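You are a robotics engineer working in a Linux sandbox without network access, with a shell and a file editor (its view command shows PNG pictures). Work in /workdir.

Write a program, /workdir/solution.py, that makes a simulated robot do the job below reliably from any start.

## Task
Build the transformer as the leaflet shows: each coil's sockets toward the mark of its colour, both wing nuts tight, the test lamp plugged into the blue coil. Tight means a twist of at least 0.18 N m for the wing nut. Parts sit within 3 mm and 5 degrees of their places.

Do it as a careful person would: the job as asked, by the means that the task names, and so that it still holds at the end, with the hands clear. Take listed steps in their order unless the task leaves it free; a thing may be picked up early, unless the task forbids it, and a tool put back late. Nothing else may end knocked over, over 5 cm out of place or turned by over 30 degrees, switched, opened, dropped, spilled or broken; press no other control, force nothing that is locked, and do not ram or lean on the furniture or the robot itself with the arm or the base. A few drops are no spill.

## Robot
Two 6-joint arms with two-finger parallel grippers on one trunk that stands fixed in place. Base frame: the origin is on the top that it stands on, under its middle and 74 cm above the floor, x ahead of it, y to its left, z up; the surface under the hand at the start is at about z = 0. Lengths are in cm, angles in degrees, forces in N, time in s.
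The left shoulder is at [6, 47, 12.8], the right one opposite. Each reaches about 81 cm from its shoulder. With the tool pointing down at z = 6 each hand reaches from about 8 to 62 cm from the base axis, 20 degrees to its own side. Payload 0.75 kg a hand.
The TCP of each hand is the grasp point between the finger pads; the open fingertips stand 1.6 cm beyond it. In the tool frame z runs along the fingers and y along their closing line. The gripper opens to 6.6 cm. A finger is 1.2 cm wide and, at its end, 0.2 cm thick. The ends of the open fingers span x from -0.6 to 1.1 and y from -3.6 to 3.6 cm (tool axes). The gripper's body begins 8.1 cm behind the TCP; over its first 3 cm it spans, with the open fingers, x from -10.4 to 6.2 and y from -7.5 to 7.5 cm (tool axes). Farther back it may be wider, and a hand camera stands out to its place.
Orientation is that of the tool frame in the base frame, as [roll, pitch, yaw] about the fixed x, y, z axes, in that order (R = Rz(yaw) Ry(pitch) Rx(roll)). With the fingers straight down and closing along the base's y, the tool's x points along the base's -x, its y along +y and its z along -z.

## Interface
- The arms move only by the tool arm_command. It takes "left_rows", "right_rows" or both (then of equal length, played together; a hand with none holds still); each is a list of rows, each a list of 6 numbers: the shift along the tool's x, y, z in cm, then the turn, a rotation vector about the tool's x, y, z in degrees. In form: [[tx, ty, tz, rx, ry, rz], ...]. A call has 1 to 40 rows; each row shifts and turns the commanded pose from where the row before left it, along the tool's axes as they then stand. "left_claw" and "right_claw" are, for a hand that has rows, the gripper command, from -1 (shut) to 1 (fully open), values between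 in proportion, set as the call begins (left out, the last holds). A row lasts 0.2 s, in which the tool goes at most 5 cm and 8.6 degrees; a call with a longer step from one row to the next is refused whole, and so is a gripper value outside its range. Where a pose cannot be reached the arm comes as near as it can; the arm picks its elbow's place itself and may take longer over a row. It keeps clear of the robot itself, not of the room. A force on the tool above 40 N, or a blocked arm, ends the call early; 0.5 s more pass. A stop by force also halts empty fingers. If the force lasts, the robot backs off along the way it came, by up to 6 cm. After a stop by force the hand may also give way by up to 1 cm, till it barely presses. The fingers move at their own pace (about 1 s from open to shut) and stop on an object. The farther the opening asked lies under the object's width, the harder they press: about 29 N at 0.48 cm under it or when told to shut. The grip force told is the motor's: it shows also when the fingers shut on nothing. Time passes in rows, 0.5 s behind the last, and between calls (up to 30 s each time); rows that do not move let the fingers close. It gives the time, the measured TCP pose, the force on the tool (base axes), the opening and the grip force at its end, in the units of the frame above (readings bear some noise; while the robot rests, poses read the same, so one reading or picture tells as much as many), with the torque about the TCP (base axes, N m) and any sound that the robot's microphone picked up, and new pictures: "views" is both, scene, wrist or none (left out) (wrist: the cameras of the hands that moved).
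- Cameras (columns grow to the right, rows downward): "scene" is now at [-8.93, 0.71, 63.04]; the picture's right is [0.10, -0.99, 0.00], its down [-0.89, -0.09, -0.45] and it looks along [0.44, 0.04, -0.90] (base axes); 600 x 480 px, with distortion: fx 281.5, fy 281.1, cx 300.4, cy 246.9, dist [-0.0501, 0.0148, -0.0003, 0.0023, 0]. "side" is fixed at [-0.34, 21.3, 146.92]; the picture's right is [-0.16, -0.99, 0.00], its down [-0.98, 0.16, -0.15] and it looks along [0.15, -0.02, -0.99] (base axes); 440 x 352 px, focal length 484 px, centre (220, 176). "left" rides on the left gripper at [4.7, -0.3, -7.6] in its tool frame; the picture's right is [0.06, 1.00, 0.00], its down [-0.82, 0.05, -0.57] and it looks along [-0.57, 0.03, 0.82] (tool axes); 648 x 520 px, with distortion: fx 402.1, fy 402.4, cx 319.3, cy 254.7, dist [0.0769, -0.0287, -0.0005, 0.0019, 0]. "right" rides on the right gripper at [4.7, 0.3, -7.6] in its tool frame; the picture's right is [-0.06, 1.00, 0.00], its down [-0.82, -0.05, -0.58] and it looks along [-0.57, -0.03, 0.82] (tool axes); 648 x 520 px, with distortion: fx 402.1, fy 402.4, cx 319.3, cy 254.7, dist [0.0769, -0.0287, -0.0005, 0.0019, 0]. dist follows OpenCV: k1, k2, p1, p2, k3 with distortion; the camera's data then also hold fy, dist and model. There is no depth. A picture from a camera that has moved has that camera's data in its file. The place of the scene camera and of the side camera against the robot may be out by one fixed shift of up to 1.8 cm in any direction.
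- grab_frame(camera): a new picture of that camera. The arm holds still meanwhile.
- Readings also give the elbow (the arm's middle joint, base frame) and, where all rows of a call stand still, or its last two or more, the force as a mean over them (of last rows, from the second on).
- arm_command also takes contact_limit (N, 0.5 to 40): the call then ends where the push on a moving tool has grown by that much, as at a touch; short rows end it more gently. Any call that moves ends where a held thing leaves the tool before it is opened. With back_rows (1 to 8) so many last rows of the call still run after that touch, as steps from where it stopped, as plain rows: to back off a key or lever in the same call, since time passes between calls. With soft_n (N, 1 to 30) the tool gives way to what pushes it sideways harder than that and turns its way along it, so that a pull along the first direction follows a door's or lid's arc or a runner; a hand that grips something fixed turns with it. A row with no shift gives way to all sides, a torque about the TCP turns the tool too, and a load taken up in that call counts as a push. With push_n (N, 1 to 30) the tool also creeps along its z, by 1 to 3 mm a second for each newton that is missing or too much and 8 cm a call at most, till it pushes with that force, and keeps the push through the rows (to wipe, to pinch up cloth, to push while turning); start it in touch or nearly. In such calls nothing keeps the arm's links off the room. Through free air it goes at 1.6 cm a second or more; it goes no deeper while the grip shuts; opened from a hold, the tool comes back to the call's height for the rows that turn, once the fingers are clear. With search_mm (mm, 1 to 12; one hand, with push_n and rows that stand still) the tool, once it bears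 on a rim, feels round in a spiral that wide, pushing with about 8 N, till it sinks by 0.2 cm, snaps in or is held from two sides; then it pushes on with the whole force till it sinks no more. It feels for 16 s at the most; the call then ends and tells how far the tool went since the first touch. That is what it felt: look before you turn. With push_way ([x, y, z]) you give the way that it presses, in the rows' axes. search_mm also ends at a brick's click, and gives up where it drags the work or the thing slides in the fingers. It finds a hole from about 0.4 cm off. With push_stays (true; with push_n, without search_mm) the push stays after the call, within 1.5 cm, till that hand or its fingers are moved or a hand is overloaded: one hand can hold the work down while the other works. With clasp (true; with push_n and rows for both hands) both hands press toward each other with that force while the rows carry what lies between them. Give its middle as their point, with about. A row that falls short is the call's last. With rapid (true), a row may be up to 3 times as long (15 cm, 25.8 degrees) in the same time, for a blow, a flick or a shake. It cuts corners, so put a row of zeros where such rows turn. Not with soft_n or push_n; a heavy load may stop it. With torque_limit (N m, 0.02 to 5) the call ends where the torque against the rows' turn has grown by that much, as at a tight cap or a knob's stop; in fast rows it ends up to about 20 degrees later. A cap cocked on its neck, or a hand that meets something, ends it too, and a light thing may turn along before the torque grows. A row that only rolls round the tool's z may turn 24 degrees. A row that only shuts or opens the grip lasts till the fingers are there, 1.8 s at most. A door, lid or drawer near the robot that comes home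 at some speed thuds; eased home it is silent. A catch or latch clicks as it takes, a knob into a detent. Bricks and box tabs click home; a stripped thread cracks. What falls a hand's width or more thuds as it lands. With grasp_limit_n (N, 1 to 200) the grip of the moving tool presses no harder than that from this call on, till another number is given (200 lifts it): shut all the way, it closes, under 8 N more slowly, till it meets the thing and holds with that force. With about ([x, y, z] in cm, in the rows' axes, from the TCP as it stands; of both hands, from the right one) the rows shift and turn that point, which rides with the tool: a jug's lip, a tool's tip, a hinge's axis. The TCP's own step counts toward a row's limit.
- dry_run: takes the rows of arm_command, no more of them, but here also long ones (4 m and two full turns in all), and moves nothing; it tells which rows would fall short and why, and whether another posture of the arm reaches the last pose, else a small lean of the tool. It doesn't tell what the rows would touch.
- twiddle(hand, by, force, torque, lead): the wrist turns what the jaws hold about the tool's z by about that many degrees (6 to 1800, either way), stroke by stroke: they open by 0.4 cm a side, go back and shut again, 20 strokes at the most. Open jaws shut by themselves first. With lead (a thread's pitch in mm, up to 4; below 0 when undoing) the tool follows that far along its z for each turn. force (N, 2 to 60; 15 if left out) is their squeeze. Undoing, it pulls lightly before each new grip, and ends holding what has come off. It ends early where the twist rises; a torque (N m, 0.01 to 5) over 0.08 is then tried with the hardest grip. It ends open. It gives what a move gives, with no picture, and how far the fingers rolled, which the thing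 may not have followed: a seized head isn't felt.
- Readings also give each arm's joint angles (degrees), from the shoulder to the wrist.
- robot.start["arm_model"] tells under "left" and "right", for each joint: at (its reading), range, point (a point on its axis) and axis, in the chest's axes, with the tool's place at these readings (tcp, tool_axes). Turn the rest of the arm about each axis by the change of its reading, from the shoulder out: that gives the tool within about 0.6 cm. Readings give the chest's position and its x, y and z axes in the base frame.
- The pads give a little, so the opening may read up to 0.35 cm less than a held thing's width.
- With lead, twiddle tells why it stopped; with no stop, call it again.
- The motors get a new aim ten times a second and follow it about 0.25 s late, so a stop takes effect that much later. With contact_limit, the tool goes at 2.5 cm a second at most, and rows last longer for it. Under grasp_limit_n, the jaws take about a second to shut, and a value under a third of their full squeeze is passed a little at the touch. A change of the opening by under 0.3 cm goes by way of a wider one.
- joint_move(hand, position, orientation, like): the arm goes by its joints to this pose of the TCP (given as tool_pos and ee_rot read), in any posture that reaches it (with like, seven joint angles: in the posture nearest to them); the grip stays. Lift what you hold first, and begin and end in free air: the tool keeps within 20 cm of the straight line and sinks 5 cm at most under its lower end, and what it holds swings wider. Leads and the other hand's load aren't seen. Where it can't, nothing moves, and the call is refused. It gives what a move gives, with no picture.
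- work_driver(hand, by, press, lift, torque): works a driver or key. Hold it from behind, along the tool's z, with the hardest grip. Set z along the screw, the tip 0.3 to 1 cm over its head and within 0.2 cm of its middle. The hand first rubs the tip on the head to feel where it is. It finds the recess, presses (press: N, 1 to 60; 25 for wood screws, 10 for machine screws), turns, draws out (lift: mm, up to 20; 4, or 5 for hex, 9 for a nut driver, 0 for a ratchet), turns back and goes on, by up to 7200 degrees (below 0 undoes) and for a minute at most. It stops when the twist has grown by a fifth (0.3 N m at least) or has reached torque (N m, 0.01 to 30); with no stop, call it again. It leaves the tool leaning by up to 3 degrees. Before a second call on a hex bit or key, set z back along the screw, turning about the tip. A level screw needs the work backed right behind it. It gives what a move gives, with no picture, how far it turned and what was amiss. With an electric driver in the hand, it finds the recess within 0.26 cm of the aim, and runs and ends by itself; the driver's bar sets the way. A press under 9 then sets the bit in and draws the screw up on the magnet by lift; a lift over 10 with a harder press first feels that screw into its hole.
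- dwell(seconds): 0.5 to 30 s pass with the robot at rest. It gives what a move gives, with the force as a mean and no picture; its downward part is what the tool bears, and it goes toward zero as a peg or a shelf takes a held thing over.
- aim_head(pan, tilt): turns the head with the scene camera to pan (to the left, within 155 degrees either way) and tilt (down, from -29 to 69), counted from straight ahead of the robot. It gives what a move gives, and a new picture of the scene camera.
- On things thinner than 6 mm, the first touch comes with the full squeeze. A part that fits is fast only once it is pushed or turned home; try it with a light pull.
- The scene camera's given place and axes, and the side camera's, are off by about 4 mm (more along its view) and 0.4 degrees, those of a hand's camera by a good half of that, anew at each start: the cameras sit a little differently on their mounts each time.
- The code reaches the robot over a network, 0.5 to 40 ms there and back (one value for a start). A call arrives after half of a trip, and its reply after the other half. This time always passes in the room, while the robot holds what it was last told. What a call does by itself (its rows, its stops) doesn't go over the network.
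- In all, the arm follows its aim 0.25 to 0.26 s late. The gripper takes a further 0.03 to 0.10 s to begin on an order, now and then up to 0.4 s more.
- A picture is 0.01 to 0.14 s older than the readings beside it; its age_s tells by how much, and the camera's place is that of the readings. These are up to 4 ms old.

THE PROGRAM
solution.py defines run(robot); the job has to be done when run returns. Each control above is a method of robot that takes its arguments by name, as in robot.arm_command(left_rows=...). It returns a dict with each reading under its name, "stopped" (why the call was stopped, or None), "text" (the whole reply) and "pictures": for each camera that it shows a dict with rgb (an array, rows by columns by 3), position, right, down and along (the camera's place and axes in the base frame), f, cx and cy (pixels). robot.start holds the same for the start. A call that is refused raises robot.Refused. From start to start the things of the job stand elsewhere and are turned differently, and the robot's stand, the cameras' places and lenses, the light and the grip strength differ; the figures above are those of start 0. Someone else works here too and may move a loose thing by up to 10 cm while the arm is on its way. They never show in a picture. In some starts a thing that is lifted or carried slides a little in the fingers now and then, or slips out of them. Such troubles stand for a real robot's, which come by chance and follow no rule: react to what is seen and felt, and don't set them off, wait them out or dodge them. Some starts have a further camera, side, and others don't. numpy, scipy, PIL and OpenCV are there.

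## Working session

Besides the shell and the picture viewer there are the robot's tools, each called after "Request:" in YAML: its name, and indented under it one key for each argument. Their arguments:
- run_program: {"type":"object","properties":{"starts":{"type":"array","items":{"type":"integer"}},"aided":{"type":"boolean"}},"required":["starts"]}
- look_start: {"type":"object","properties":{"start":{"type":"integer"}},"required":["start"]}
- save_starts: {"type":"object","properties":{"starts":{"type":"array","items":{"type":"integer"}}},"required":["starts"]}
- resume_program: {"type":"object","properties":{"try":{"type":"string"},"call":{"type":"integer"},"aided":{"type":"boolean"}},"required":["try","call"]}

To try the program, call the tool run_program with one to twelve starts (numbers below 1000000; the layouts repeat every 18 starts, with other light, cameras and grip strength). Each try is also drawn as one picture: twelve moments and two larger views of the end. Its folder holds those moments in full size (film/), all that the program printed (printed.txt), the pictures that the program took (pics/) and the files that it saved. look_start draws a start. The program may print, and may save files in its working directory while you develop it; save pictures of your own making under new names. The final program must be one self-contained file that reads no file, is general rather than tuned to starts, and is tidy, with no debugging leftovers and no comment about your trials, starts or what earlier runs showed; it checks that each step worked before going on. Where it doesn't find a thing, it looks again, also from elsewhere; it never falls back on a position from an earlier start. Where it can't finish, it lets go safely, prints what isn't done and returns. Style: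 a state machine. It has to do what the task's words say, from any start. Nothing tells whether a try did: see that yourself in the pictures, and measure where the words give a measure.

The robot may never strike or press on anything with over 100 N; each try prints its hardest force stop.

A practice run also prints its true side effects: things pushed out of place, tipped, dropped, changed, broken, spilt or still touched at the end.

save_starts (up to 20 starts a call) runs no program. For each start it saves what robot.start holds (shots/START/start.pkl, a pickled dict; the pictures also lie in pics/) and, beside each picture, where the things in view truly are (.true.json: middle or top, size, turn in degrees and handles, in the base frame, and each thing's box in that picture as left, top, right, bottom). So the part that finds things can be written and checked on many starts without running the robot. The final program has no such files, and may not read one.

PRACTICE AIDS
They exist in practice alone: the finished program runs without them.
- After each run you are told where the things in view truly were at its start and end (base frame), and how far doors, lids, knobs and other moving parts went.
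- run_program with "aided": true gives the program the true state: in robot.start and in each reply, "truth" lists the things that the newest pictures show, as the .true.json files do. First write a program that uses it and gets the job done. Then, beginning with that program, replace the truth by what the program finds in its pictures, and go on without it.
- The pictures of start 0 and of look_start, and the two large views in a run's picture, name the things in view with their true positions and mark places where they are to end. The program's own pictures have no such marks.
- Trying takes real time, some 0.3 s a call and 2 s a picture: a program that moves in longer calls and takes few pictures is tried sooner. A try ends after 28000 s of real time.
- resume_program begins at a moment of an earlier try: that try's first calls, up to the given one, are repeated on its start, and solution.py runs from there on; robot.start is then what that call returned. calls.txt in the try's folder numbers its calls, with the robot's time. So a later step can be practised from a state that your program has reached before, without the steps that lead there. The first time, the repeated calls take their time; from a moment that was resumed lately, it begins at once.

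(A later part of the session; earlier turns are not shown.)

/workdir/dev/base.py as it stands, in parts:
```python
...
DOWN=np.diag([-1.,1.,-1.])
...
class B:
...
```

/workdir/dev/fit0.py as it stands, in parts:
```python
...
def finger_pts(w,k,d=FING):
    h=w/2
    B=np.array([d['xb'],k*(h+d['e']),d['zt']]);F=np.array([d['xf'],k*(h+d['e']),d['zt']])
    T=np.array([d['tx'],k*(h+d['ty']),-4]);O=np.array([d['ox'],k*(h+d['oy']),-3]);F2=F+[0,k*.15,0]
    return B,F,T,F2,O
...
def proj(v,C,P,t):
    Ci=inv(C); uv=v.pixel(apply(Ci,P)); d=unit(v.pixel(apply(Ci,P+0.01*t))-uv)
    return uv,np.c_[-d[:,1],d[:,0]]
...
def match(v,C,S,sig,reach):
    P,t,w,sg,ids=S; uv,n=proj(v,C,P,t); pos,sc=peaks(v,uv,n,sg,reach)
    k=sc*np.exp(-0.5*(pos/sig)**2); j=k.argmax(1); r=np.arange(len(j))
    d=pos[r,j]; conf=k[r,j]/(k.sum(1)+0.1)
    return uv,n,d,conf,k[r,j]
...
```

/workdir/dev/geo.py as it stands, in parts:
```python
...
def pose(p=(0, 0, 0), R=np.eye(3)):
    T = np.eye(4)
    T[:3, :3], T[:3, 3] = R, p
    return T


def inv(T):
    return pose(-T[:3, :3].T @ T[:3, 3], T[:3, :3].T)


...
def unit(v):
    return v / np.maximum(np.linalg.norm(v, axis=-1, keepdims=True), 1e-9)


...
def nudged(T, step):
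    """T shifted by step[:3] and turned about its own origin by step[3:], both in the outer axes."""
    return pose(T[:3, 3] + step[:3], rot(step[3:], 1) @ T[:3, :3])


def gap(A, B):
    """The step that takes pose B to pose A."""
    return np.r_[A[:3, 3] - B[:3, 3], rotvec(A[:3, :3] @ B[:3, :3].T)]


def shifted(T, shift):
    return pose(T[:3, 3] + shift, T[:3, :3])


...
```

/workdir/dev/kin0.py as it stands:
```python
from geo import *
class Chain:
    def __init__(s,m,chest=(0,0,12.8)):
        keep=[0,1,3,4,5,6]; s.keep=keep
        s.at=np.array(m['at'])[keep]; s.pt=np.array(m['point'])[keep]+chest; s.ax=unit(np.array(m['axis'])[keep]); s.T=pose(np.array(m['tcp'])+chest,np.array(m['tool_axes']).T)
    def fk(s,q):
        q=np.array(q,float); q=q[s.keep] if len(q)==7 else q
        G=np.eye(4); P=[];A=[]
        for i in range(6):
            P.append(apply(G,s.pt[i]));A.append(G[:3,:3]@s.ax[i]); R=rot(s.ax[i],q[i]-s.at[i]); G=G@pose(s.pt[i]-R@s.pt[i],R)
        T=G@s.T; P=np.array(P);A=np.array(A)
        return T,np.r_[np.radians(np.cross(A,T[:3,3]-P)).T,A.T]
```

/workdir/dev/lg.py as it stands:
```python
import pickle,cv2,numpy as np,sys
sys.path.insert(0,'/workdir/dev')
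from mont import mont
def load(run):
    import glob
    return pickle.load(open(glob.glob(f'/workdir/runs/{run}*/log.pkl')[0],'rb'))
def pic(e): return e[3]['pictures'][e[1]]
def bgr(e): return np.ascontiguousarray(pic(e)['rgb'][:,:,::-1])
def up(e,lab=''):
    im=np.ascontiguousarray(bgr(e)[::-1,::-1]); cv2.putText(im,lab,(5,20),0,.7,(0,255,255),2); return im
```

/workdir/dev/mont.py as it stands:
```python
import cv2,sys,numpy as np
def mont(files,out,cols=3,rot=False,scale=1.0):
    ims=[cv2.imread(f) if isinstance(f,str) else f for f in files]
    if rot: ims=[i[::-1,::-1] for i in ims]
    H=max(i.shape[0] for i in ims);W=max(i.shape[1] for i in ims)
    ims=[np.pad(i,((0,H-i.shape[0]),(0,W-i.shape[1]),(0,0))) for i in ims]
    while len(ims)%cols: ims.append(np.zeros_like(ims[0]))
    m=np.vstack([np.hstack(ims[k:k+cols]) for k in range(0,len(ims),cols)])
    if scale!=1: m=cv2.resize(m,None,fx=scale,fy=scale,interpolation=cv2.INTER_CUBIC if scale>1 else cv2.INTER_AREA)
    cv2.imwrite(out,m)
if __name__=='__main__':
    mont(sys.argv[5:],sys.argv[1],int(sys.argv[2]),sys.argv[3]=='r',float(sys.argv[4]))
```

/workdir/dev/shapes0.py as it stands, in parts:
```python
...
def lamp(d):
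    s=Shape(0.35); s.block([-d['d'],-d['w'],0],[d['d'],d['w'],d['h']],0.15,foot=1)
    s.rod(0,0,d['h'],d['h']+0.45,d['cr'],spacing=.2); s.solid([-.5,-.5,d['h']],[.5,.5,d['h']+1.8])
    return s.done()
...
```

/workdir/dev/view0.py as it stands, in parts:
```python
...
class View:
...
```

```bash
cd /workdir; head -48 runs/005*/printed.txt | sed 's/  */ /g'
```

```text
left goal [27. 20. 18.]
 e [-0.09 -0.04 0.03 0. 0.3 0.2 ] dq [ 0. -0.55 0.37 -0.13 -0.3 0.13] mv [-0.02 -0.62 0.5 -0.37 -0.55 -0.06] lead [ 0.02 -0.53 0.23 -0.01 -0.05 0.18]
 e [ 0.08 -0.02 0.04 -0. 0. 0.1 ] dq [ 0.02 0.07 -0.14 0.24 0.25 0.18] mv [ 0.11 -0.04 0.07 0.24 0.16 0.17] lead [ 0.06 0.56 -0.65 0.3 0.39 0.01]
 e [ 0.06 -0.02 -0.06 0.1 -0. 0.1 ] dq [-0.09 0.11 -0.2 -0. 0.09 0.01] mv [-0.06 -0.06 -0.12 0.06 0.11 -0.07] lead [-0.17 0.72 -0.73 0.24 0.38 0.09]
 e [-0.02 -0.04 -0.01 -0. -0.1 0.1 ] dq [-0.02 0.17 -0.08 -0.06 -0.01 0.09] mv [-0.14 0.17 -0.1 0.02 0.07 -0.14] lead [-0.06 0.72 -0.71 -0.17 0.31 0.23]
 e [-0.08 -0.04 0.11 -0.2 0. 0.1 ] dq [ 0.11 -0. 0.02 -0.08 -0.08 0.23] mv [ 0.04 0.17 0.04 -0.2 -0.11 0.07] lead [ 0.15 0.56 0.16 -0.05 -0.08 0.16]
 e [ 0.04 0.06 -0.03 0.2 -0.1 -0. ] dq [ 0.07 -0.17 -0.02 0.13 0.03 0.15] mv [ 0.07 -0.2 -0.04 0.33 -0.01 0.11] lead [ 0.15 -0.5 -0.57 0.06 -0.07 0.04]
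 e [ 0.03 -0.02 0.06 0.1 -0.1 -0. ] dq [ 0. 0.03 0.02 -0.2 0.04 0.04] mv [-0.06 -0.03 0.2 -0.06 -0.1 -0.05] lead [ 0.21 0.61 -0.04 -0.18 0.45 0.1 ]
 e [ 0.06 -0.07 0.12 -0.4 -0.2 0. ] dq [ 0.06 0.06 -0.18 -0.14 0.14 0.09] mv [ 0.12 0.21 -0.12 -0.23 0.37 0.16] lead [ 0.15 0.46 -0.61 -0.09 0.22 -0.06]
 e [-0.02 0.04 0. 0.1 0. -0. ] dq [-0.06 -0.15 -0.06 0.09 -0.23 -0.07] mv [-0.08 -0.12 -0.1 0.15 -0.3 -0.1 ] lead [-0.04 -0.51 -0.57 0.07 0.01 0.04]
 e [ 0. 0.03 -0.09 0.2 0.1 0. ] dq [ 0.02 -0.03 0.03 -0.06 0.07 0.03] mv [ 0.03 -0.16 0.01 -0.02 0.01 0.03] lead [ 0.07 -0.38 0.04 -0.09 0.3 0.01]
left goal [27.05183763 20.12324272 18.04956556]
 e [ 0.04 0.06 -0.04 -0.05 0.35 0.22] dq [-0.64 -0.16 0.27 0.73 -0.12 -0.54] mv [-0.34 -0.24 0.28 0.41 -0.23 -0.41] lead [-0.31 -0.31 0.02 0.38 0.12 -0.38]
 e [ 0.01 -0.03 -0.01 0.15 0.05 0.02] dq [-0.3 0.08 -0.02 0.32 0.11 -0.13] mv [-0.34 -0.07 0.14 0.37 -0.04 -0.2 ] lead [-0.28 0.62 -0.12 0.33 0.39 -0.18]
descend
 e [-0.07 -0.03 -0.1 0.05 0.15 0.12] dq [ 0.04 0.25 0.32 -0.05 -0.41 0.06] mv [-0.02 0.17 0.21 -0.14 -0.36 -0.11] lead [ 0.15 0.7 0.09 0.04 0.05 -0.07]
 e [ 0.04 0.12 -0.01 0.05 -0.05 0.22] dq [ 0.07 0.18 0.57 0.09 -0.62 0.16] mv [ 0.21 0.3 0.41 0.16 -0.59 0.08] lead [ 0. 0.58 0.24 0.15 0.02 -0.14]
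 e [-0.03 -0.01 -0. 0.05 -0.15 0.22] dq [-0.14 -0.02 0.62 -0.07 -0.6 0.08] mv [-0.27 0.04 0.56 0.08 -0.53 -0.3 ] lead [-0.04 0.55 0.3 -0.12 -0.05 0.15]
 e [-0.02 -0.13 0.05 -0.05 0.05 -0.28] dq [ 0.13 0.05 0.52 -0.15 -0.63 0.37] mv [ 0.02 -0.09 0.78 -0.22 -0.75 0.55] lead [ 0.12 0.7 0.03 -0.04 0.07 0.07]
 e [-0.03 0.03 -0.01 -0.05 -0.15 -0.38] dq [ 0.11 0.26 0.19 0.08 -0.45 -0.19] mv [ 0.06 0.41 -0.01 0.16 -0.28 0.13] lead [ 0.17 0.56 0.26 0.07 -0.1 -0.06]
 e [ 0.03 0.01 0.04 0.05 -0.05 0.22] dq [ 0.05 -0.03 0.65 -0.08 -0.74 -0.32] mv [ 0.07 -0.04 0.73 -0.01 -0.82 -0.54] lead [ 0.15 -0.31 0.17 -0.04 -0.02 -0.06]
left goal [26.97129464 20.21041044 16.30425142]
 e [-0.02 0.06 0.09 -0. -0.03 -0.1 ] dq [ 0.05 -0.16 -0. -0.15 0.28 0.58] mv [ 0.07 0. -0. -0.13 0.15 0.7 ] lead [ 0.12 -0.47 0.17 -0.06 0.37 0. ]
 e [ 0.02 -0.01 0.01 -0. -0.03 -0. ] dq [-0.02 -0.16 0. -0.02 0.14 -0.12] mv [-0.02 -0.18 0.05 -0. 0.13 -0.12] lead [-0.07 -0.45 0.12 -0.06 0.38 0.12]
left goal [26. 3. 19.]
 e [-0.03 -0.02 0.05 -0. 0.2 -0.1 ] dq [-0.04 0.67 -0.85 0.14 0.35 -0.13] mv [-0.01 0.58 -0.61 -0.04 0.12 -0.01] lead [-0.1 0.76 -1.09 0.32 0.58 -0.12]
 e [-0.04 0.07 -0.04 0.1 0.1 -0.1 ] dq [-0.03 0.09 -0.24 0.18 0.23 -0.12] mv [-0.02 0.18 -0.46 0.13 0.23 -0.01] lead [-0.11 0.68 -0.89 0.37 0.6 -0.11]
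 e [ 0.04 -0.05 0.19 -0.3 -0.1 -0.1 ] dq [-0.01 -0.09 0.22 0.05 0. -0.11] mv [ 0.02 -0. 0.44 0.02 0.01 0.02] lead [-0.13 -0.42 -0.14 0.41 0.59 -0.13]
 e [ 0.04 -0.02 -0.12 -0.2 -0.1 -0.1 ] dq [-0.03 -0.09 -0.22 0.03 -0.01 -0.13] mv [-0. 0.03 -0.64 0.04 0.52 0. ] lead [-0.16 -0.54 -0.37 0.4 0.07 -0.13]
 e [ 0. 0.07 0.08 0.1 0. -0.1 ] dq [-0.03 -0.12 0.43 -0.01 -0.53 -0.13] mv [-0.01 -0.06 0.48 0.03 -0.73 -0.01] lead [-0.18 -0.6 -0.11 0.36 0.25 -0.11]
 e [-0.08 -0.06 0.09 -0.2 -0. -0.2 ] dq [-0.02 -0.07 -0.04 -0.04 0.2 -0.12] mv [-0.1 0.02 -0.02 -0.12 0.27 -0.01] lead [-0.1 -0.69 -0.58 0.1 0.4 -0.11]
 e [-0.05 0. -0.06 -0. 0.1 -0.2 ] dq [ 0.08 -0.09 -0.03 0.08 -0.07 -0.11] mv [ 0.07 -0.07 -0.18 -0.01 0.02 0.06] lead [ 0.08 -0.72 -0.43 0.28 0.09 -0.18]
 e [-0.02 -0.01 -0.04 -0. 0.1 -0.1 ] dq [ 0.02 -0.02 0.15 0.09 -0.09 -0.18] mv [ 0.03 -0.06 0.13 0. -0.07 -0.07] lead [ 0.07 -0.68 -0.1 0.37 0.08 -0.11]
left goal [25.88271373 2.96142116 19.00122133]
 e [ 0.02 -0.05 0.14 -0.44 0.04 0.01] dq [-0.13 0.12 -0.12 0.74 0.19 0.31] mv [-0.04 0.29 -0.13 0.52 0.4 0.39] lead [-0.14 0.44 -0.45 0.59 0.18 -0.04]
 e [ 0.11 0.01 0.06 -0.23 -0.15 0.01] dq [-0.09 -0.17 0.01 0.22 -0.21 -0.07] mv [ 0.02 -0.03 -0.1 0.26 0.03 0.03] lead [-0.25 -0.71 -0.34 0.55 -0.08 -0.08]
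 e [-0.09 0.05 0.03 0.16 0.05 -0.2 ] dq [-0.11 -0.14 0.11 -0.04 -0.24 -0.11] mv [-0.19 -0.09 0.08 -0.02 -0.44 0.01] lead [-0.17 -0.76 -0.12 0.07 0.12 -0.08]
 e [-0.06 -0.16 0.05 -0.43 -0.06 -0.19] dq [ 0.08 -0.05 0.02 -0.02 0.2 -0.12] mv [-0.01 0. 0.03 -0.15 0.55 -0.02] lead [ 0.1 -0.81 -0.13 0.23 -0.1 -0.07]
 e [ 0.11 -0.01 0.02 -0.24 0.05 -0.09] dq [ 0.09 -0.05 -0.01 0.13 -0.35 -0.1 ] mv [ 0.26 -0.03 -0.02 -0.01 -0.18 0.16] lead [-0.07 -0.84 -0.12 0.56 -0.26 -0.23]
 e [ 0.11 0.2 -0.03 0.47 -0.05 0.3 ] dq [-0.17 -0.03 0.01 0.14 -0.17 -0.26] mv [-0.05 -0.03 -0.04 0.37 -0.52 -0.43] lead [-0.2 -0.84 -0.07 0.31 0.08 -0.06]
 e [ 0.03 0.01 -0.03 -0.14 0.15 0.2 ] dq [-0.12 0. 0.05 -0.24 0.35 0.17] mv [-0. 0.05 -0.09 -0.43 0.5 0.07] lead [-0.32 -0.89 0.07 0.28 -0.07 -0.14]
 e [-0.04 0. -0.05 0.07 -0.05 0. ] dq [-0.12 -0.05 0.14 0.19 -0.15 0.09] mv [-0.19 -0.04 0.02 0.26 -0.09 0.03] lead [-0.25 -0.91 0.18 0.26 -0.13 -0.17]
 e [-0.04 0. -0.06 0.07 -0.05 0. ] dq [ 0.07 -0.02 0.12 -0.07 -0.07 0.07] mv [ 0. 0. -0.02 0. 0.02 0. ] lead [ 0.01 -0.92 0.32 0.15 -0.22 -0.17]
 e [-0.04 -0.01 -0.07 0.07 -0.05 0. ] dq [ 0.07 -0.02 0.14 -0.07 -0.09 0.07] mv [-0. -0.02 0.01 -0. 0.01 -0. ] lead [ 0.08 -0.92 0.45 0.08 -0.31 -0.16]
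descend
 e [-0.1 -0.04 0.08 0.06 0.05 0. ] dq [ 0.08 -0.04 0.77 -0.07 -0.69 0.06] mv [-0.04 -0.11 1.03 -0.09 -0.97 -0.06] lead [ 0.2 -0.85 0.19 0.09 -0.04 -0.1 ]
 e [ 0.04 0.03 0.04 -0.04 0.15 0.2 ] dq [ 0.12 0.03 0.37 0.02 -0.32 0.12] mv [ 0.24 0.03 0.45 -0.13 -0.43 0.03] lead [ 0.07 0.49 0.12 0.23 0.06 -0.13]
 e [ 0.06 0. 0. -0.14 0.15 0.2 ] dq [-0.12 -0.03 0.54 0.15 -0.48 0.08] mv [ 0.02 -0.03 0.55 -0.04 -0.43 0.02] lead [-0.29 -0.78 0.1 0.45 0.01 -0.15]
```

```bash
cd /workdir; cat > dev/e5.py <<'E'
def tool(rd,h): return pose(rd[h+'_tool_pos'],Rotation.from_euler('xyz',rd[h+'_ee_rot'],degrees=True).as_matrix())
def run(robot):
    b=B(robot); np.set_printoptions(suppress=True,linewidth=200)
    ch={h:Chain(robot.start['arm_model'][h]) for h in('left','right')}
    def send(h,Ts,wait=0):
        rows=[]
        for T in Ts:
            p0,R0=b.cmd[h]; rows+=b.rows(p0,R0,T[:3,3],T[:3,:3]); b.cmd[h]=(T[:3,3].copy(),T[:3,:3].copy())
        b.last=robot.arm_command(**{h+'_rows':rows+[[0]*6]*wait})
        J=ch[h].fk(b.last[h+'_joint angles'])[1]; e=gap(T,tool(b.last,h))
        return e,np.linalg.solve(J,e),J
    def show(t,r): print(t,r[0].round(2),r[1].round(2),b.last['left_contact_force'])
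    h='left'; G=pose([26,3,17],DOWN); J=send(h,[G])[2]
    back=J@np.array([-.8,-2,-1.5,1.2,2.5,1.2]); print(back)
    for i in range(6): show('same',send(h,[nudged(G,back)]*2+[nudged(G,back*.5),G]))
    for i in range(5): show('still',send(h,[G]))
    for i in range(6): show('slow',send(h,[nudged(G,back)]*2+[nudged(G,back*t) for t in (.6,.4,.25,.15,.08,.03,0)]))
    for i in range(6):
        G=shifted(G,[.05,0,0]); show('shift',send(h,[nudged(G,back)]*2+[nudged(G,back*.5),G]))
    A=J@np.array([.4,1.2,.7,.6,.6,.5])
    for i in range(6):
        G=shifted(G,[-.05,0,0]); show('degauss',send(h,[nudged(G,A*t) for t in (1.3,-1.2,1.1,-1,.9,-.8,.7,-.6,.5,-.4,.3,-.2,0)]))
    for i in range(10):
        G=nudged(G,J@np.array([.1,0,.2,.2,.2,.2])); show('creep',send(h,[G]))
E
cat dev/geo.py dev/base.py <(grep -v "^from geo" dev/kin0.py) dev/e5.py > solution.py
```

```text
(no output)
```

Request:
run_program:
  starts: [5]
  aided: true

```text
start 5: the program ran to its end; ended at 64 s after 40 calls; force stops 0; side effects: none; picture: runs/006_start5/film.png
truly, at the start (base frame, cm): iron core middle [35.6, 19.5, 4.6], turned -90.0 degrees; red coil middle [24.5, 22.8, 3.1], turned -82.0 degrees; blue coil middle [24.8, 14.1, 3.1], turned -96.0 degrees; iron yoke middle [38.4, -27.5, 2.0], turned -4.0 degrees; clamp bar middle [29.8, -22.5, 2.2], turned -90.0 degrees; wing nut middle [20.9, -16.0, 2.0], turned -160.0 degrees; wing nut middle [23.3, -21.2, 2.0], turned -160.0 degrees; test lamp middle [22.1, -27.5, 3.8], turned -90.0 degrees; core stand middle [25.3, -2.0, 7.2], turned -90.0 degrees; grey work board middle [30.6, -2.0, 1.3], turned -90.0 degrees; red banana plug middle [22.0, 36.0, 0.6], turned 94.0 degrees; red patch lead middle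 [37.0, 38.0, 0.2]; knurled nut middle [21.9, -44.5, 1.7], turned 180.0 degrees; red banana plug middle [22.0, 40.0, 0.6], turned 117.0 degrees; transformer leaflet middle [60.6, 36.5, 13.3], turned -90.0 degrees; yellow banana plug middle [22.0, 42.4, 0.6], turned -95.0 degrees
truly, at the end (base frame, cm): iron core middle [35.6, 19.5, 4.6], turned -90.0 degrees; red coil middle [24.5, 22.8, 3.1], turned -82.0 degrees; blue coil middle [24.8, 14.1, 3.1], turned -96.0 degrees; iron yoke middle [38.4, -27.5, 2.0], turned -4.0 degrees; clamp bar middle [29.8, -22.5, 2.2], turned -90.0 degrees; wing nut middle [20.9, -16.0, 2.0], turned -160.0 degrees; wing nut middle [23.3, -21.2, 2.0], turned -160.0 degrees; test lamp middle [22.1, -27.5, 3.8], turned -90.0 degrees; core stand middle [25.3, -2.0, 7.2], turned -90.0 degrees; grey work board middle [30.6, -2.0, 1.3], turned -90.0 degrees; red banana plug middle [22.0, 36.0, 0.6], turned 94.0 degrees; knurled nut middle [21.9, -44.5, 1.7], turned 180.0 degrees; red banana plug middle [22.0, 40.0, 0.6], turned 117.0 degrees; red patch lead middle [37.0, 38.0, 0.2]; yellow banana plug middle [22.0, 42.4, 0.6], turned -95.0 degrees; air duct middle [52.3, -45.0, 1.7], turned 0.0 degrees
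7, -2.1, 3.0]
slow [-0.19  0.03 -0.49  0.4   0.3  -0.5 ] [ 0.14  0.14  0.7   0.11 -0.36 -0.35] [1.1, -0.7, 1.1]
slow [-0.18  0.08 -0.38  0.1   0.4  -0.5 ] [ 0.02 -0.14  0.95  0.33 -0.56 -0.48] [-1.0, 5.2, -0.9]
slow [-0.15  0.05 -0.49  0.3   0.4  -0.5 ] [ 0.04  0.1   0.78  0.24 -0.44 -0.46] [-0.9, 1.8, 0.8]
shift [-0.19  0.06 -0.74  0.5   0.3  -0.3 ] [ 0.15  0.14  1.19  0.07 -0.75 -0.15] [0.0, -0.2, 2.8]
shift [-0.21  0.07 -0.74  0.6   0.4  -0.4 ] [ 0.14  0.2   1.08  0.12 -0.57 -0.25] [0.5, -1.3, 2.4]
shift [-0.23  0.07 -0.77  0.3   0.1  -0.4 ] [ 0.23 -0.16  1.72 -0.03 -1.25 -0.18] [0.4, -0.8, 2.8]
shift [-0.18  0.05 -0.72  0.4   0.2  -0.5 ] [ 0.16  0.06  1.28  0.02 -0.89 -0.34] [0.8, -1.6, 2.2]
shift [-0.19  0.12 -0.65  0.4   0.3  -0.3 ] [ 0.1  -0.07  1.34  0.11 -0.79 -0.2 ] [0.8, -1.1, 2.2]
shift [-0.2   0.08 -0.62  0.3   0.1  -0.3 ] [ 0.19 -0.13  1.4  -0.03 -0.95 -0.11] [0.6, 0.3, 2.5]
degauss [-0.18  0.21  0.14 -0.3   0.1  -0.1 ] [ 0.   -0.82  1.07  0.22 -0.48 -0.1 ] [1.1, -4.1, 0.5]
degauss [-0.25  0.19  0.39 -0.4  -0.   -0.2 ] [ 0.1  -0.96  0.82  0.17 -0.22 -0.1 ] [3.1, -5.9, 1.8]
degauss [-0.12  0.2   0.42 -0.6  -0.2  -0.2 ] [ 0.   -1.07  0.94  0.06 -0.5  -0.2 ] [2.4, -5.2, 0.7]
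degauss [-0.15  0.14  0.33 -0.5  -0.1  -0.2 ] [ 0.04 -0.86  0.77  0.11 -0.4  -0.16] [1.2, -3.7, 0.5]
degauss [-0.07  0.07  0.52 -0.7  -0.3  -0.1 ] [ 0.03 -0.86  0.4   0.02 -0.3  -0.06] [2.3, -6.2, 0.2]
degauss [-0.15  0.15  0.5  -0.5  -0.2  -0.2 ] [ 0.08 -0.92  0.54  0.02 -0.16 -0.12] [2.1, -3.3, -0.7]
creep [-0.3   0.15  0.38 -0.42 -0.05 -0.1 ] [ 0.19 -0.96  0.82  0.13 -0.26  0.09] [2.4, -4.9, 0.8]
creep [-0.39  0.16  0.33 -0.34  0.19  0.01] [ 0.22 -0.91  0.85  0.32 -0.17  0.22] [3.2, -6.9, 1.9]
creep [-0.38  0.19  0.31 -0.26  0.34  0.11] [ 0.15 -0.86  0.8   0.42 -0.03  0.25] [3.3, -6.9, 1.0]
creep [-0.38  0.18  0.27 -0.17  0.09  0.21] [ 0.25 -0.86  0.89  0.17 -0.16  0.46] [4.0, -7.0, 1.5]
creep [-0.39  0.11  0.42 -0.39  0.23 -0.17] [ 0.21 -0.85  0.57  0.37  0.01  0.03] [2.2, -4.9, 0.3]
creep [-0.25  0.09  0.29 -0.5  -0.03  0.04] [ 0.16 -0.82  0.77  0.19 -0.41  0.19] [-1.1, -1.0, 0.0]
creep [-0.41  0.07  0.26 -0.42  0.22  0.05] [ 0.26 -0.79  0.79  0.39 -0.3   0.29] [3.6, -7.3, 2.7]
creep [-0.31  0.15  0.19 -0.23 -0.03 -0.14] [ 0.24 -0.8   0.93  0.07 -0.36  0.09] [2.0, -3.3, 1.0]
creep [-0.37  0.21  0.16 -0.15  0.21 -0.03] [ 0.19 -0.83  1.03  0.26 -0.26  0.15] [2.8, -6.1, 1.3]
creep [-0.34  0.18  0.18 -0.06 -0.05 -0.02] [ 0.29 -0.77  0.9   0.   -0.21  0.27] [2.1, -5.8, 1.4]
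```

```bash
cd /workdir; head -22 runs/006*/printed.txt | sed 's/  */ /g'
```

```text
[ 0.01713894 0.58454422 2.46632794 -1.41340079 0.68994033 2.00022605]
same [-0.15 -0.02 -0.63 0.5 0.2 -0.4 ] [ 0.18 0.33 0.68 -0.02 -0.46 -0.22] [0.2, -1.0, 3.1]
same [-0.08 -0.01 -0.54 0.6 0.5 -0.3 ] [ 0. 0.55 0.14 0.21 0.06 -0.29] [0.9, -1.6, 2.0]
same [-0.05 -0.06 -0.63 0.5 0.4 -0.3 ] [ 0.02 0.57 0.28 0.16 -0.23 -0.28] [0.6, -0.3, 3.0]
same [-0.14 -0.04 -0.54 0.6 0.2 -0.4 ] [ 0.2 0.46 0.29 -0.06 -0.12 -0.2 ] [0.5, -0.8, 3.0]
same [-0.12 0. -0.62 0.5 0.3 -0.4 ] [ 0.1 0.35 0.62 0.07 -0.39 -0.3 ] [-0.3, -0.6, 3.0]
same [-0.09 0.03 -0.44 0.5 0.3 -0.4 ] [ 0.05 0.32 0.32 0.07 -0.06 -0.35] [0.5, -0.6, 2.8]
still [-0.08 0.03 -0.38 0.4 0.3 -0.4 ] [ 0.03 0.25 0.31 0.11 -0.08 -0.37] [-1.7, 1.4, 1.6]
still [-0.08 0.02 -0.37 0.4 0.3 -0.4 ] [ 0.03 0.28 0.26 0.11 -0.05 -0.37] [-0.9, 2.1, 1.3]
still [-0.08 0.02 -0.35 0.4 0.3 -0.4 ] [ 0.03 0.28 0.22 0.11 -0.01 -0.37] [0.2, 1.5, 1.5]
still [-0.08 0.02 -0.34 0.4 0.3 -0.4 ] [ 0.03 0.28 0.2 0.11 0.01 -0.37] [-0.3, 1.7, 1.3]
still [-0.07 0.04 -0.33 0.4 0.3 -0.4 ] [ 0.01 0.24 0.23 0.11 0.01 -0.39] [-0.9, 1.8, 1.2]
slow [-0.15 0.05 -0.39 0.2 0.4 -0.5 ] [ 0.02 0.03 0.7 0.29 -0.38 -0.48] [1.1, -0.5, 2.8]
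slow [-0.17 0.04 -0.57 0.4 0.3 -0.5 ] [ 0.12 0.14 0.86 0.11 -0.51 -0.38] [0.8, -0.1, 2.2]
slow [-0.24 0.02 -0.42 0.3 0.3 -0.5 ] [ 0.19 0.04 0.73 0.15 -0.38 -0.31] [1.7, -2.1, 3.0]
slow [-0.19 0.03 -0.49 0.4 0.3 -0.5 ] [ 0.14 0.14 0.7 0.11 -0.36 -0.35] [1.1, -0.7, 1.1]
slow [-0.18 0.08 -0.38 0.1 0.4 -0.5 ] [ 0.02 -0.14 0.95 0.33 -0.56 -0.48] [-1.0, 5.2, -0.9]
slow [-0.15 0.05 -0.49 0.3 0.4 -0.5 ] [ 0.04 0.1 0.78 0.24 -0.44 -0.46] [-0.9, 1.8, 0.8]
shift [-0.19 0.06 -0.74 0.5 0.3 -0.3 ] [ 0.15 0.14 1.19 0.07 -0.75 -0.15] [0.0, -0.2, 2.8]
shift [-0.21 0.07 -0.74 0.6 0.4 -0.4 ] [ 0.14 0.2 1.08 0.12 -0.57 -0.25] [0.5, -1.3, 2.4]
shift [-0.23 0.07 -0.77 0.3 0.1 -0.4 ] [ 0.23 -0.16 1.72 -0.03 -1.25 -0.18] [0.4, -0.8, 2.8]
shift [-0.18 0.05 -0.72 0.4 0.2 -0.5 ] [ 0.16 0.06 1.28 0.02 -0.89 -0.34] [0.8, -1.6, 2.2]
```

```bash
cd /workdir; cat > dev/calfing.py <<'E'
import sys; sys.path.insert(0,'/workdir/dev')
from lg import *; from fit0 import *
np.set_printoptions(suppress=True,linewidth=200)
groups=[]
for s in range(18):
    st=pickle.load(open(f'shots/{s}/start.pkl','rb'))
    for h in('left','right'):
        v=View(st['pictures'][h]); v.w=st[h+'_grip_width']; M=inv(tool(st,h))@v.T; g=[v]
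        if s==4 and h=='left':
            for e in load('003')[46:50]:
                u=View(pic(e)); u.w=e[2]['left_grip_width']; g.append(u)
        groups.append([h,s,M,np.zeros(6),g])
print({h:np.mean([g[2] for g in groups if g[0]==h],0).round(4) for h in('left','right')})
d=dict(FING); keys=list(d)
def pts(d,w):
    P=[];Tn=[]
    for k in(1,-1):
        B,F,T,F2,O=finger_pts(w,k,d)
        for a,b,n,t1 in((B,T,14,1.),(B,F,6,1.),(F2,O,12,.7)):
            for t in np.linspace(.12 if n==6 else .03,.88*t1,n): P.append(a+t*(b-a)); Tn.append(unit(b-a)*k*(1 if b is T else -1))
    return np.array(P),np.array(Tn)
N=6*len(groups)+len(keys)
for sig in[12,10,8,6,4,3,2,2,1.5,1,1,1]:
    H=np.zeros((N,N));g=np.zeros(N);rs=[]
    for a,G in enumerate(groups):
        C=nudged(G[2],G[3])
        for v in G[4]:
            P,t=pts(d,v.w); uv,n=proj(v,C,P,t); ok=(uv>5).all(1)&(uv<[642,514]).all(1)
            uv,n,dd,conf,q=match(v,C,(P,t,None,np.ones(len(P)),None),sig,int(2.5*sig+1)); J=jac(v,C,P)
            A=np.zeros((len(P),N)); A[:,6*a:6*a+6]=-np.einsum('ni,nij->nj',n,six(J,P,C[:3,3]))
            for c,k in enumerate(keys):
                e=dict(d); e[k]+=1e-4; A[:,N-len(keys)+c]=np.einsum('ni,nij,nj->n',n,J,(pts(e,v.w)[0]-P)/1e-4)
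            w=ok*conf/sig**2*4; H+=A.T@(A*w[:,None]); g+=A.T@(w*dd); rs.append((q[ok].mean(),np.sqrt((w*dd*dd).sum()/w.sum())))
        sd=np.array([.13,.13,.13,.2,.2,.2]); sl=slice(6*a,6*a+6); H[sl,sl]+=np.diag(1/sd**2); g[sl]-=G[3]/sd**2
    x=np.linalg.solve(H+1e-3*np.eye(N),g)
    for a,G in enumerate(groups): G[3]=G[3]+x[6*a:6*a+6]
    for c,k in enumerate(keys): d[k]+=x[N-len(keys)+c]
    print(sig,np.mean(rs,0).round(2),np.min(rs,0).round(2))
print({k:round(float(x),3) for k,x in d.items()})
E=np.array([G[3] for G in groups]); print(E.std(0).round(3),np.abs(E).max(0).round(2),E[::2].mean(0).round(3),E[1::2].mean(0).round(3)); print(E[8:10].round(2),E[4:6].round(2))
E
python3 dev/calfing.py
```

```text
{'left': array([[ 0.0596, -0.8168, -0.5739,  4.6995],
       [ 0.9982,  0.0487,  0.0344, -0.2776],
       [-0.0001, -0.5749,  0.8182, -7.547 ],
       [ 0.    ,  0.    ,  0.    ,  1.    ]]), 'right': array([[-0.0599, -0.8167, -0.574 ,  4.7075],
       [ 0.9982, -0.0491, -0.0343,  0.2798],
       [-0.0001, -0.575 ,  0.8182, -7.5987],
       [ 0.    ,  0.    ,  0.    ,  1.    ]])}
12 [ 0.66 10.4 ] [0.26 3.21]
10 [0.94 2.68] [0.64 0.92]
8 [0.98 1.02] [0.92 0.28]
6 [0.97 0.76] [0.91 0.23]
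4 [0.97 0.56] [0.9  0.19]
3 [0.97 0.39] [0.9  0.16]
2 [0.97 0.28] [0.89 0.14]
2 [0.97 0.23] [0.89 0.11]
1.5 [0.97 0.2 ] [0.89 0.11]
1 [0.97 0.16] [0.89 0.1 ]
1 [0.97 0.14] [0.89 0.08]
1 [0.97 0.14] [0.89 0.08]
{'xb': -0.138, 'xf': 0.863, 'zt': 1.617, 'e': -0.003, 'tx': -2.148, 'ty': 0.548, 'ox': 1.775, 'oy': 2.189}
[0.203 0.144 0.267 0.156 0.124 0.24 ] [0.43 0.35 0.58 0.32 0.29 0.59] [ 0.008 -0.034  0.009 -0.133  0.032 -0.219] [-0.008  0.017 -0.006  0.062 -0.038  0.171]
[[-0.36  0.04  0.4  -0.27 -0.   -0.1 ]
 [-0.27  0.25  0.18  0.05 -0.04  0.32]] [[-0.07  0.09  0.04 -0.05  0.13 -0.22]
 [-0.14 -0.04  0.11  0.11  0.25  0.09]]
```

```bash
mkdir -p /workdir/src; cd /workdir/src; cat > 00_head.py <<'E'
"""Builds the demountable transformer: core, coils, yoke, clamp bar, wing nuts, test lamp.

Every part has an edge model. Each picture is fitted with these models and refines one common estimate
of the parts' poses, the cameras' mounts and the arms' errors. A state machine picks each part, checks
it in the hand, sets it in by small felt steps and checks its seat. Units: cm, degrees, N.
"""
import itertools

import cv2
import numpy as np
from scipy.spatial.transform import Rotation

# ------------------------------------------------------------------------------------------ geometry

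X, Y, Z = np.eye(3)
DOWN = np.diag([-1.0, 1.0, -1.0])


def rot(axis, degrees=1.0):
    return cv2.Rodrigues(np.radians(np.asarray(axis, float) * degrees))[0]


def rotvec(R):
    return Rotation.from_matrix(R).as_rotvec(degrees=True)


def pose(p=(0, 0, 0), R=np.eye(3)):
    T = np.eye(4)
    T[:3, :3], T[:3, 3] = R, p
    return T


def turned(yaw):
    return pose(R=rot(Z, yaw))


def inv(T):
    return pose(-T[:3, :3].T @ T[:3, 3], T[:3, :3].T)


def apply(T, points):
    return np.asarray(points, float) @ T[:3, :3].T + T[:3, 3]


def norm(v):
    return np.linalg.norm(v, axis=-1)


def unit(v):
    return v / np.maximum(norm(v), 1e-9)[..., None]


def wrap(degrees, period=360):
    return (degrees + period / 2) % period - period / 2


def yaw_of(T):
    return np.degrees(np.arctan2(T[1, 0] - T[0, 1], T[0, 0] + T[1, 1]))


def tilt_of(T):
    return np.degrees(np.arccos(np.clip(T[2, 2], -1, 1)))


def nudged(T, step):
    """T shifted by step[:3] and turned about its own origin by step[3:], both in the outer axes."""
    return pose(T[:3, 3] + step[:3], rot(step[3:]) @ T[:3, :3])


def gap(A, B):
    """The step that takes pose B to pose A."""
    return np.r_[A[:3, 3] - B[:3, 3], rotvec(A[:3, :3] @ B[:3, :3].T)]


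def shifted(T, shift):
    return pose(T[:3, 3] + shift, T[:3, :3])


def raised(T, height):
    return shifted(T, height * Z)


def lever(offset):
    """Maps a step of a rigid body about one point to the same step about a point that far off."""
    x, y, z = np.radians(offset)
    M = np.eye(6)
    M[:3, 3:] = [[0, z, -y], [-z, 0, x], [y, -x, 0]]
    return M


def both(R):
    """Turns both halves of a step."""
    M = np.zeros((6, 6))
    M[:3, :3] = M[3:, 3:] = R[:3, :3]
    return M


def spread(shift, turn):
    """Standard deviations of a step, from one number or three for each half."""
    return np.r_[np.ones(3) * shift, np.ones(3) * turn]


E
cat > 10_shapes.py <<'E'
# -------------------------------------------------------------------------------------------- models

CONVEX, CONCAVE, FLANK = range(3)
RED, BLUE, DARK, BRIGHT = range(4)


class Shape:
    """A thing as short pieces of its edges, spots of its colour, and the boxes that it fills."""

    def __init__(self, spacing=0.45, symmetric=True):
        self.spacing, self.symmetric = spacing, symmetric
        self.pieces, self.spots, self.boxes = [], [], []

    def piece(self, point, along, face1, face2, bevel=0.0, weight=1.0, sign=0, kind=CONVEX):
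        self.pieces.append(np.r_[point, along, face1, face2, bevel, weight, sign, kind])

    def line(self, a, b, face1, face2, bevel=0.0, weight=1.0, sign=0, kind=CONVEX):
        length = norm(b - a)
        count, margin = max(1, round(length / self.spacing)), min(0.3, (0.1 + bevel) / length)
        for t in margin + (1 - 2 * margin) * (np.arange(count) + 0.5) / count:
            self.piece(a + t * (b - a), (b - a) / length, face1, face2, bevel, weight, sign, kind)

    def solid(self, lo, hi):
        self.boxes.append([np.minimum(lo, hi), np.maximum(lo, hi)])

    def prism(self, outline, axis, start, end, bevel=0.04, weight=1.0, foot=0.5):
        """A counterclockwise outline drawn out along an axis; foot weighs the edges that it stands on."""
        w, u, v = np.roll(np.eye(3), -axis, 0)
        corners = [a * u + b * v for a, b in outline]
        following = corners[1:] + corners[:1]
        sides = [unit(np.cross(q - p, w)) for p, q in zip(corners, following)]
        for i, (p, q) in enumerate(zip(corners, following)):
            for level, cap in ((start, -w), (end, w)):
                low = min(cap[2], sides[i][2]) < -0.5
                self.line(p + level * w, q + level * w, sides[i], cap, bevel, weight * (foot if low else 1))
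            ridge = (p + start * w, p + end * w, sides[i - 1], sides[i])
            if np.cross(sides[i - 1], sides[i]) @ w > 0:
                self.line(*ridge, bevel, weight)
            else:
                self.line(*ridge, 0, 0.3 * weight, kind=CONCAVE)

    def block(self, lo, hi, bevel=0.04, weight=1.0, foot=0.5):
        self.solid(lo, hi)
        (x0, y0, z0), (x1, y1, z1) = self.boxes[-1]
        self.prism([(x0, y0), (x1, y0), (x1, y1), (x0, y1)], 2, z0, z1, bevel, weight, foot)

    def patch(self, centre, u, v, weight=1.0, sign=0):
        """A flat rectangle with half sides u and v; sign is 1 if it is darker than its ground, -1 if lighter."""
        corners = np.array(centre) + [-u - v, u - v, u + v, v - u]
        face = unit(np.cross(u, v))
        for a, b in zip(corners, np.roll(corners, -1, 0)):
            self.line(a, b, face, face, 0, weight, sign)

    def ring(self, centre, radius, sign=0, weight=1.0, count=12, face=Z, rim=False):
        """A level circle: a drawn one or a hole, or the rim of a cylinder."""
        for angle in np.arange(count) * 2 * np.pi / count:
            out = np.array([np.cos(angle), np.sin(angle), 0])
            self.piece(centre + radius * out, np.cross(face, out), face, out if rim else face, 0, weight, sign)

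    def rod(self, y, z0, z1, r0, r1=None, spacing=None):
        """The two flanks of an upright cylinder or cone."""
        r1 = r1 or r0
        count = max(1, round((z1 - z0) / (spacing or self.spacing)))
        for t, way in itertools.product((np.arange(count) + 0.5) / count, (1, -1)):
            self.piece([0, y, z0 + t * (z1 - z0)], way * Z, way * (r1 - r0) / (z1 - z0) * X, Z,
                       r0 + t * (r1 - r0), kind=FLANK)
        r = 0.85 * min(r0, r1)
        self.solid([-r, y - r, z0], [r, y + r, z1])

    def paint(self, colour, xs, ys, z):
        self.spots += [[x, y, z, colour] for x in xs for y in ys]

    def done(self):
        self.pieces, self.spots = np.array(self.pieces), np.array(self.spots, float).reshape(-1, 4)
        self.boxes = np.array(self.boxes, float).reshape(-1, 2, 3)
        self.points = self.pieces[:, :3]
        self.lo, self.hi = self.boxes[:, 0].min(0), self.boxes[:, 1].max(0)
        self.middle, self.radius = (self.lo + self.hi) / 2, norm(self.points[:, :2]).max()
        return self

    def edges(self, eye):
        """Rows of point, direction, weight and sign for the edge pieces that an eye can see."""
        point, along, face1, face2 = (self.pieces[:, i:i + 3] for i in (0, 3, 6, 9))
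        bevel, weight, sign, kind = self.pieces[:, 12:].T
        view = unit(eye - point)
        less, more = np.sort([(face1 * view).sum(1), (face2 * view).sum(1)], 0)
        across, outward = unit(np.cross(along, view)), face1 + face2
        skyline, flank = less < 0.03, kind == FLANK
        bulge = np.where(skyline[:, None], across * np.sign((across * outward).sum(1))[:, None], unit(outward))
        point = point + bevel[:, None] * np.where(flank[:, None], across, bulge - outward)
        along = np.where(flank[:, None], unit(along + across * face1[:, :1]), along)
        crease = ~flank & ~skyline & ((face1 * face2).sum(1) < 0.9)
        weight = weight * np.where(crease, np.where(bevel > 0.12, 0.1, 0.5), 1)
        shown = flank | np.where(kind == CONCAVE, less > 0.1, more > 0.12)
        shown &= (np.abs((along * view).sum(1)) < 0.97) & (weight > 0)
        rows = np.c_[point, along, weight, sign][shown]
        return rows[~hidden(self.boxes, eye, rows[:, :3])]


def hidden(boxes, eye, points, margin=-0.03):
    """Which points lie behind the boxes for an eye."""
    ray = (points - eye + 1e-9)[:, None]
    t0, t1 = (boxes[:, 0] - margin - eye) / ray, (boxes[:, 1] + margin - eye) / ray
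    enter, leave = np.minimum(t0, t1).max(2), np.maximum(t0, t1).min(2)
    return ((enter < leave) & (leave > 0) & (enter < 1 - 0.1 / norm(ray))).any(1)


def distance(boxes, points):
    """How far the nearest of the points is from the boxes."""
    outside = np.maximum(boxes[:, 0] - points[:, None], points[:, None] - boxes[:, 1])
    return norm(np.maximum(outside, 0)).min(initial=99.0)


# The kit's measures. A part's origin is under its middle; built in, its x points away from the marks.
BOARD_TOP, PLATE_TOP = 1.0, 2.8
LIMB, POST, MARK = 3.7, 7.8, np.array([-6.65, 3.7, 0])
CORE_HEIGHT, BAR_LEVEL, BAR_THICKNESS, STUD_TOP = 6.6, 8.6, 0.8, 10.6
SOCKETS = np.array([-4.19, 0, 1.7])
LAMP_PINS = 1.35


def board_shape():
    s = Shape(1.2)
    s.block([-13, -30, -1], [13, 30, 0], 0.15, 0.3, 0.3)
    s.patch([0, 0, 0], 12.61 * X, 29.61 * Y, 0.7, 1)
    return s.done()


def stand_shape():
    s = Shape(0.7, symmetric=False)
    s.block([-7.5, -10, -1.5], [5, 10, 0], 0.3, 0.5, 0)
    s.spacing = 0.45
    for k in (1, -1):
        s.block([-2.18, k * 4.77, 0], [2.18, k * 6.38, 1.99], 0.08, 1, 0.3)
        s.block([k * 1.07, -4.85, 0], [k * 1.62, 4.85, 0.74], 0.05, 0.7, 0.3)
        s.rod(k * POST, 0.3, 8.56, 0.515)
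        s.rod(k * POST, 8.56, STUD_TOP - 0.15, 0.29, spacing=0.3)
        s.ring([0, k * POST, 8.56], 0.515, weight=0.5, rim=True)
        s.ring([0, k * POST, STUD_TOP + 0.02], 0.22, weight=0.5, count=8, rim=True)
        s.patch(MARK * [1, k, 1], 0.755 * X, 2.505 * Y, 2)
    return s.done()


def core_shape():
    s, h = Shape(), CORE_HEIGHT
    s.prism([(-4.7, 0), (4.7, 0), (4.7, h), (2.7, h), (2.7, 1.98), (-2.7, 1.98), (-2.7, h), (-4.7, h)], 0, -1, 1)
    s.solid([-1, -4.7, 0], [1, 4.7, 2])
    for k in (1, -1):
        s.solid([-1, k * LIMB - 1, 0], [1, k * LIMB + 1, h])
        s.rod(k * LIMB, h, h + 0.35, 0.245, spacing=0.15)
    return s.done()


def coil_shape(colour):
    s = Shape(symmetric=False)
    s.block([-2.6, -2.6, 3.9], [2.6, 2.6, 4.19], foot=0)
    s.block([-2.6, -2.6, 0], [2.6, 2.6, 0.3], weight=0.3, foot=1)
    s.solid([-2.4, -2.4, 0], [2.4, 2.4, 4.1])
    s.patch([0, 0, 4.19], 1.075 * X, 1.075 * Y, 1, 1)
    s.block([-5.29, -2.19, 0], [-2.4, 2.19, 1.7], 0.08)
    s.patch([-5.29, 0, 0.79], -1.81 * Y, 0.565 * Z, 1, -1)
    for k in (1, -1):
        s.ring(SOCKETS + k * 0.95 * Y, 0.2, 1)
        s.ring(SOCKETS + k * 0.95 * Y, 0.37, -1)
    s.paint(colour, (-1.8, 1.8), (-1.8, 0, 1.8), 4.2)
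    s.paint(colour, (-4.8,), (-1.7, 0, 1.7), 1.7)
    return s.done()


def yoke_shape():
    s = Shape()
    s.block([-1, -4.7, 0], [1, 4.7, 2])
    for k in (1, -1):
        s.ring([0, k * LIMB, 2], 0.295, 1, 1.5)
    return s.done()


def bar_shape():
    s = Shape(0.6)
    s.block([-1, -9, 0], [1, 9, BAR_THICKNESS])
    for k in (1, -1):
        s.ring([0, k * POST, BAR_THICKNESS], 0.355, 1, 1.5)
    s.paint(DARK, (0,), np.linspace(-8, 8, 9), BAR_THICKNESS)
    return s.done()


def nut_shape():
    s = Shape(0.3)
    s.rod(0, 0, 1.1, 0.8, 0.63)
    s.ring([0, 0, 0], 0.8, weight=0.3, count=16, face=-Z, rim=True)
    s.ring([0, 0, 1.1], 0.63, weight=0.7, count=16, rim=True)
    s.ring([0, 0, 1.1], 0.31, 1, 2)
    for k in (1, -1):
        s.block([-0.15, k * 0.65, 0.38], [0.15, k * 1.68, 1.97], 0.08, foot=1)
    s.paint(BRIGHT, (0,), (-1.4, -0.9, 0.9, 1.4), 2)
    return s.done()


def lamp_shape():
    s = Shape(0.35)
    s.block([-0.87, -1.8, 0], [0.87, 1.8, 1.75], 0.15, foot=1)
    s.rod(0, 1.75, 2.2, 0.45, spacing=0.2)
    s.solid([-0.5, -0.5, 1.75], [0.5, 0.5, 3.5])
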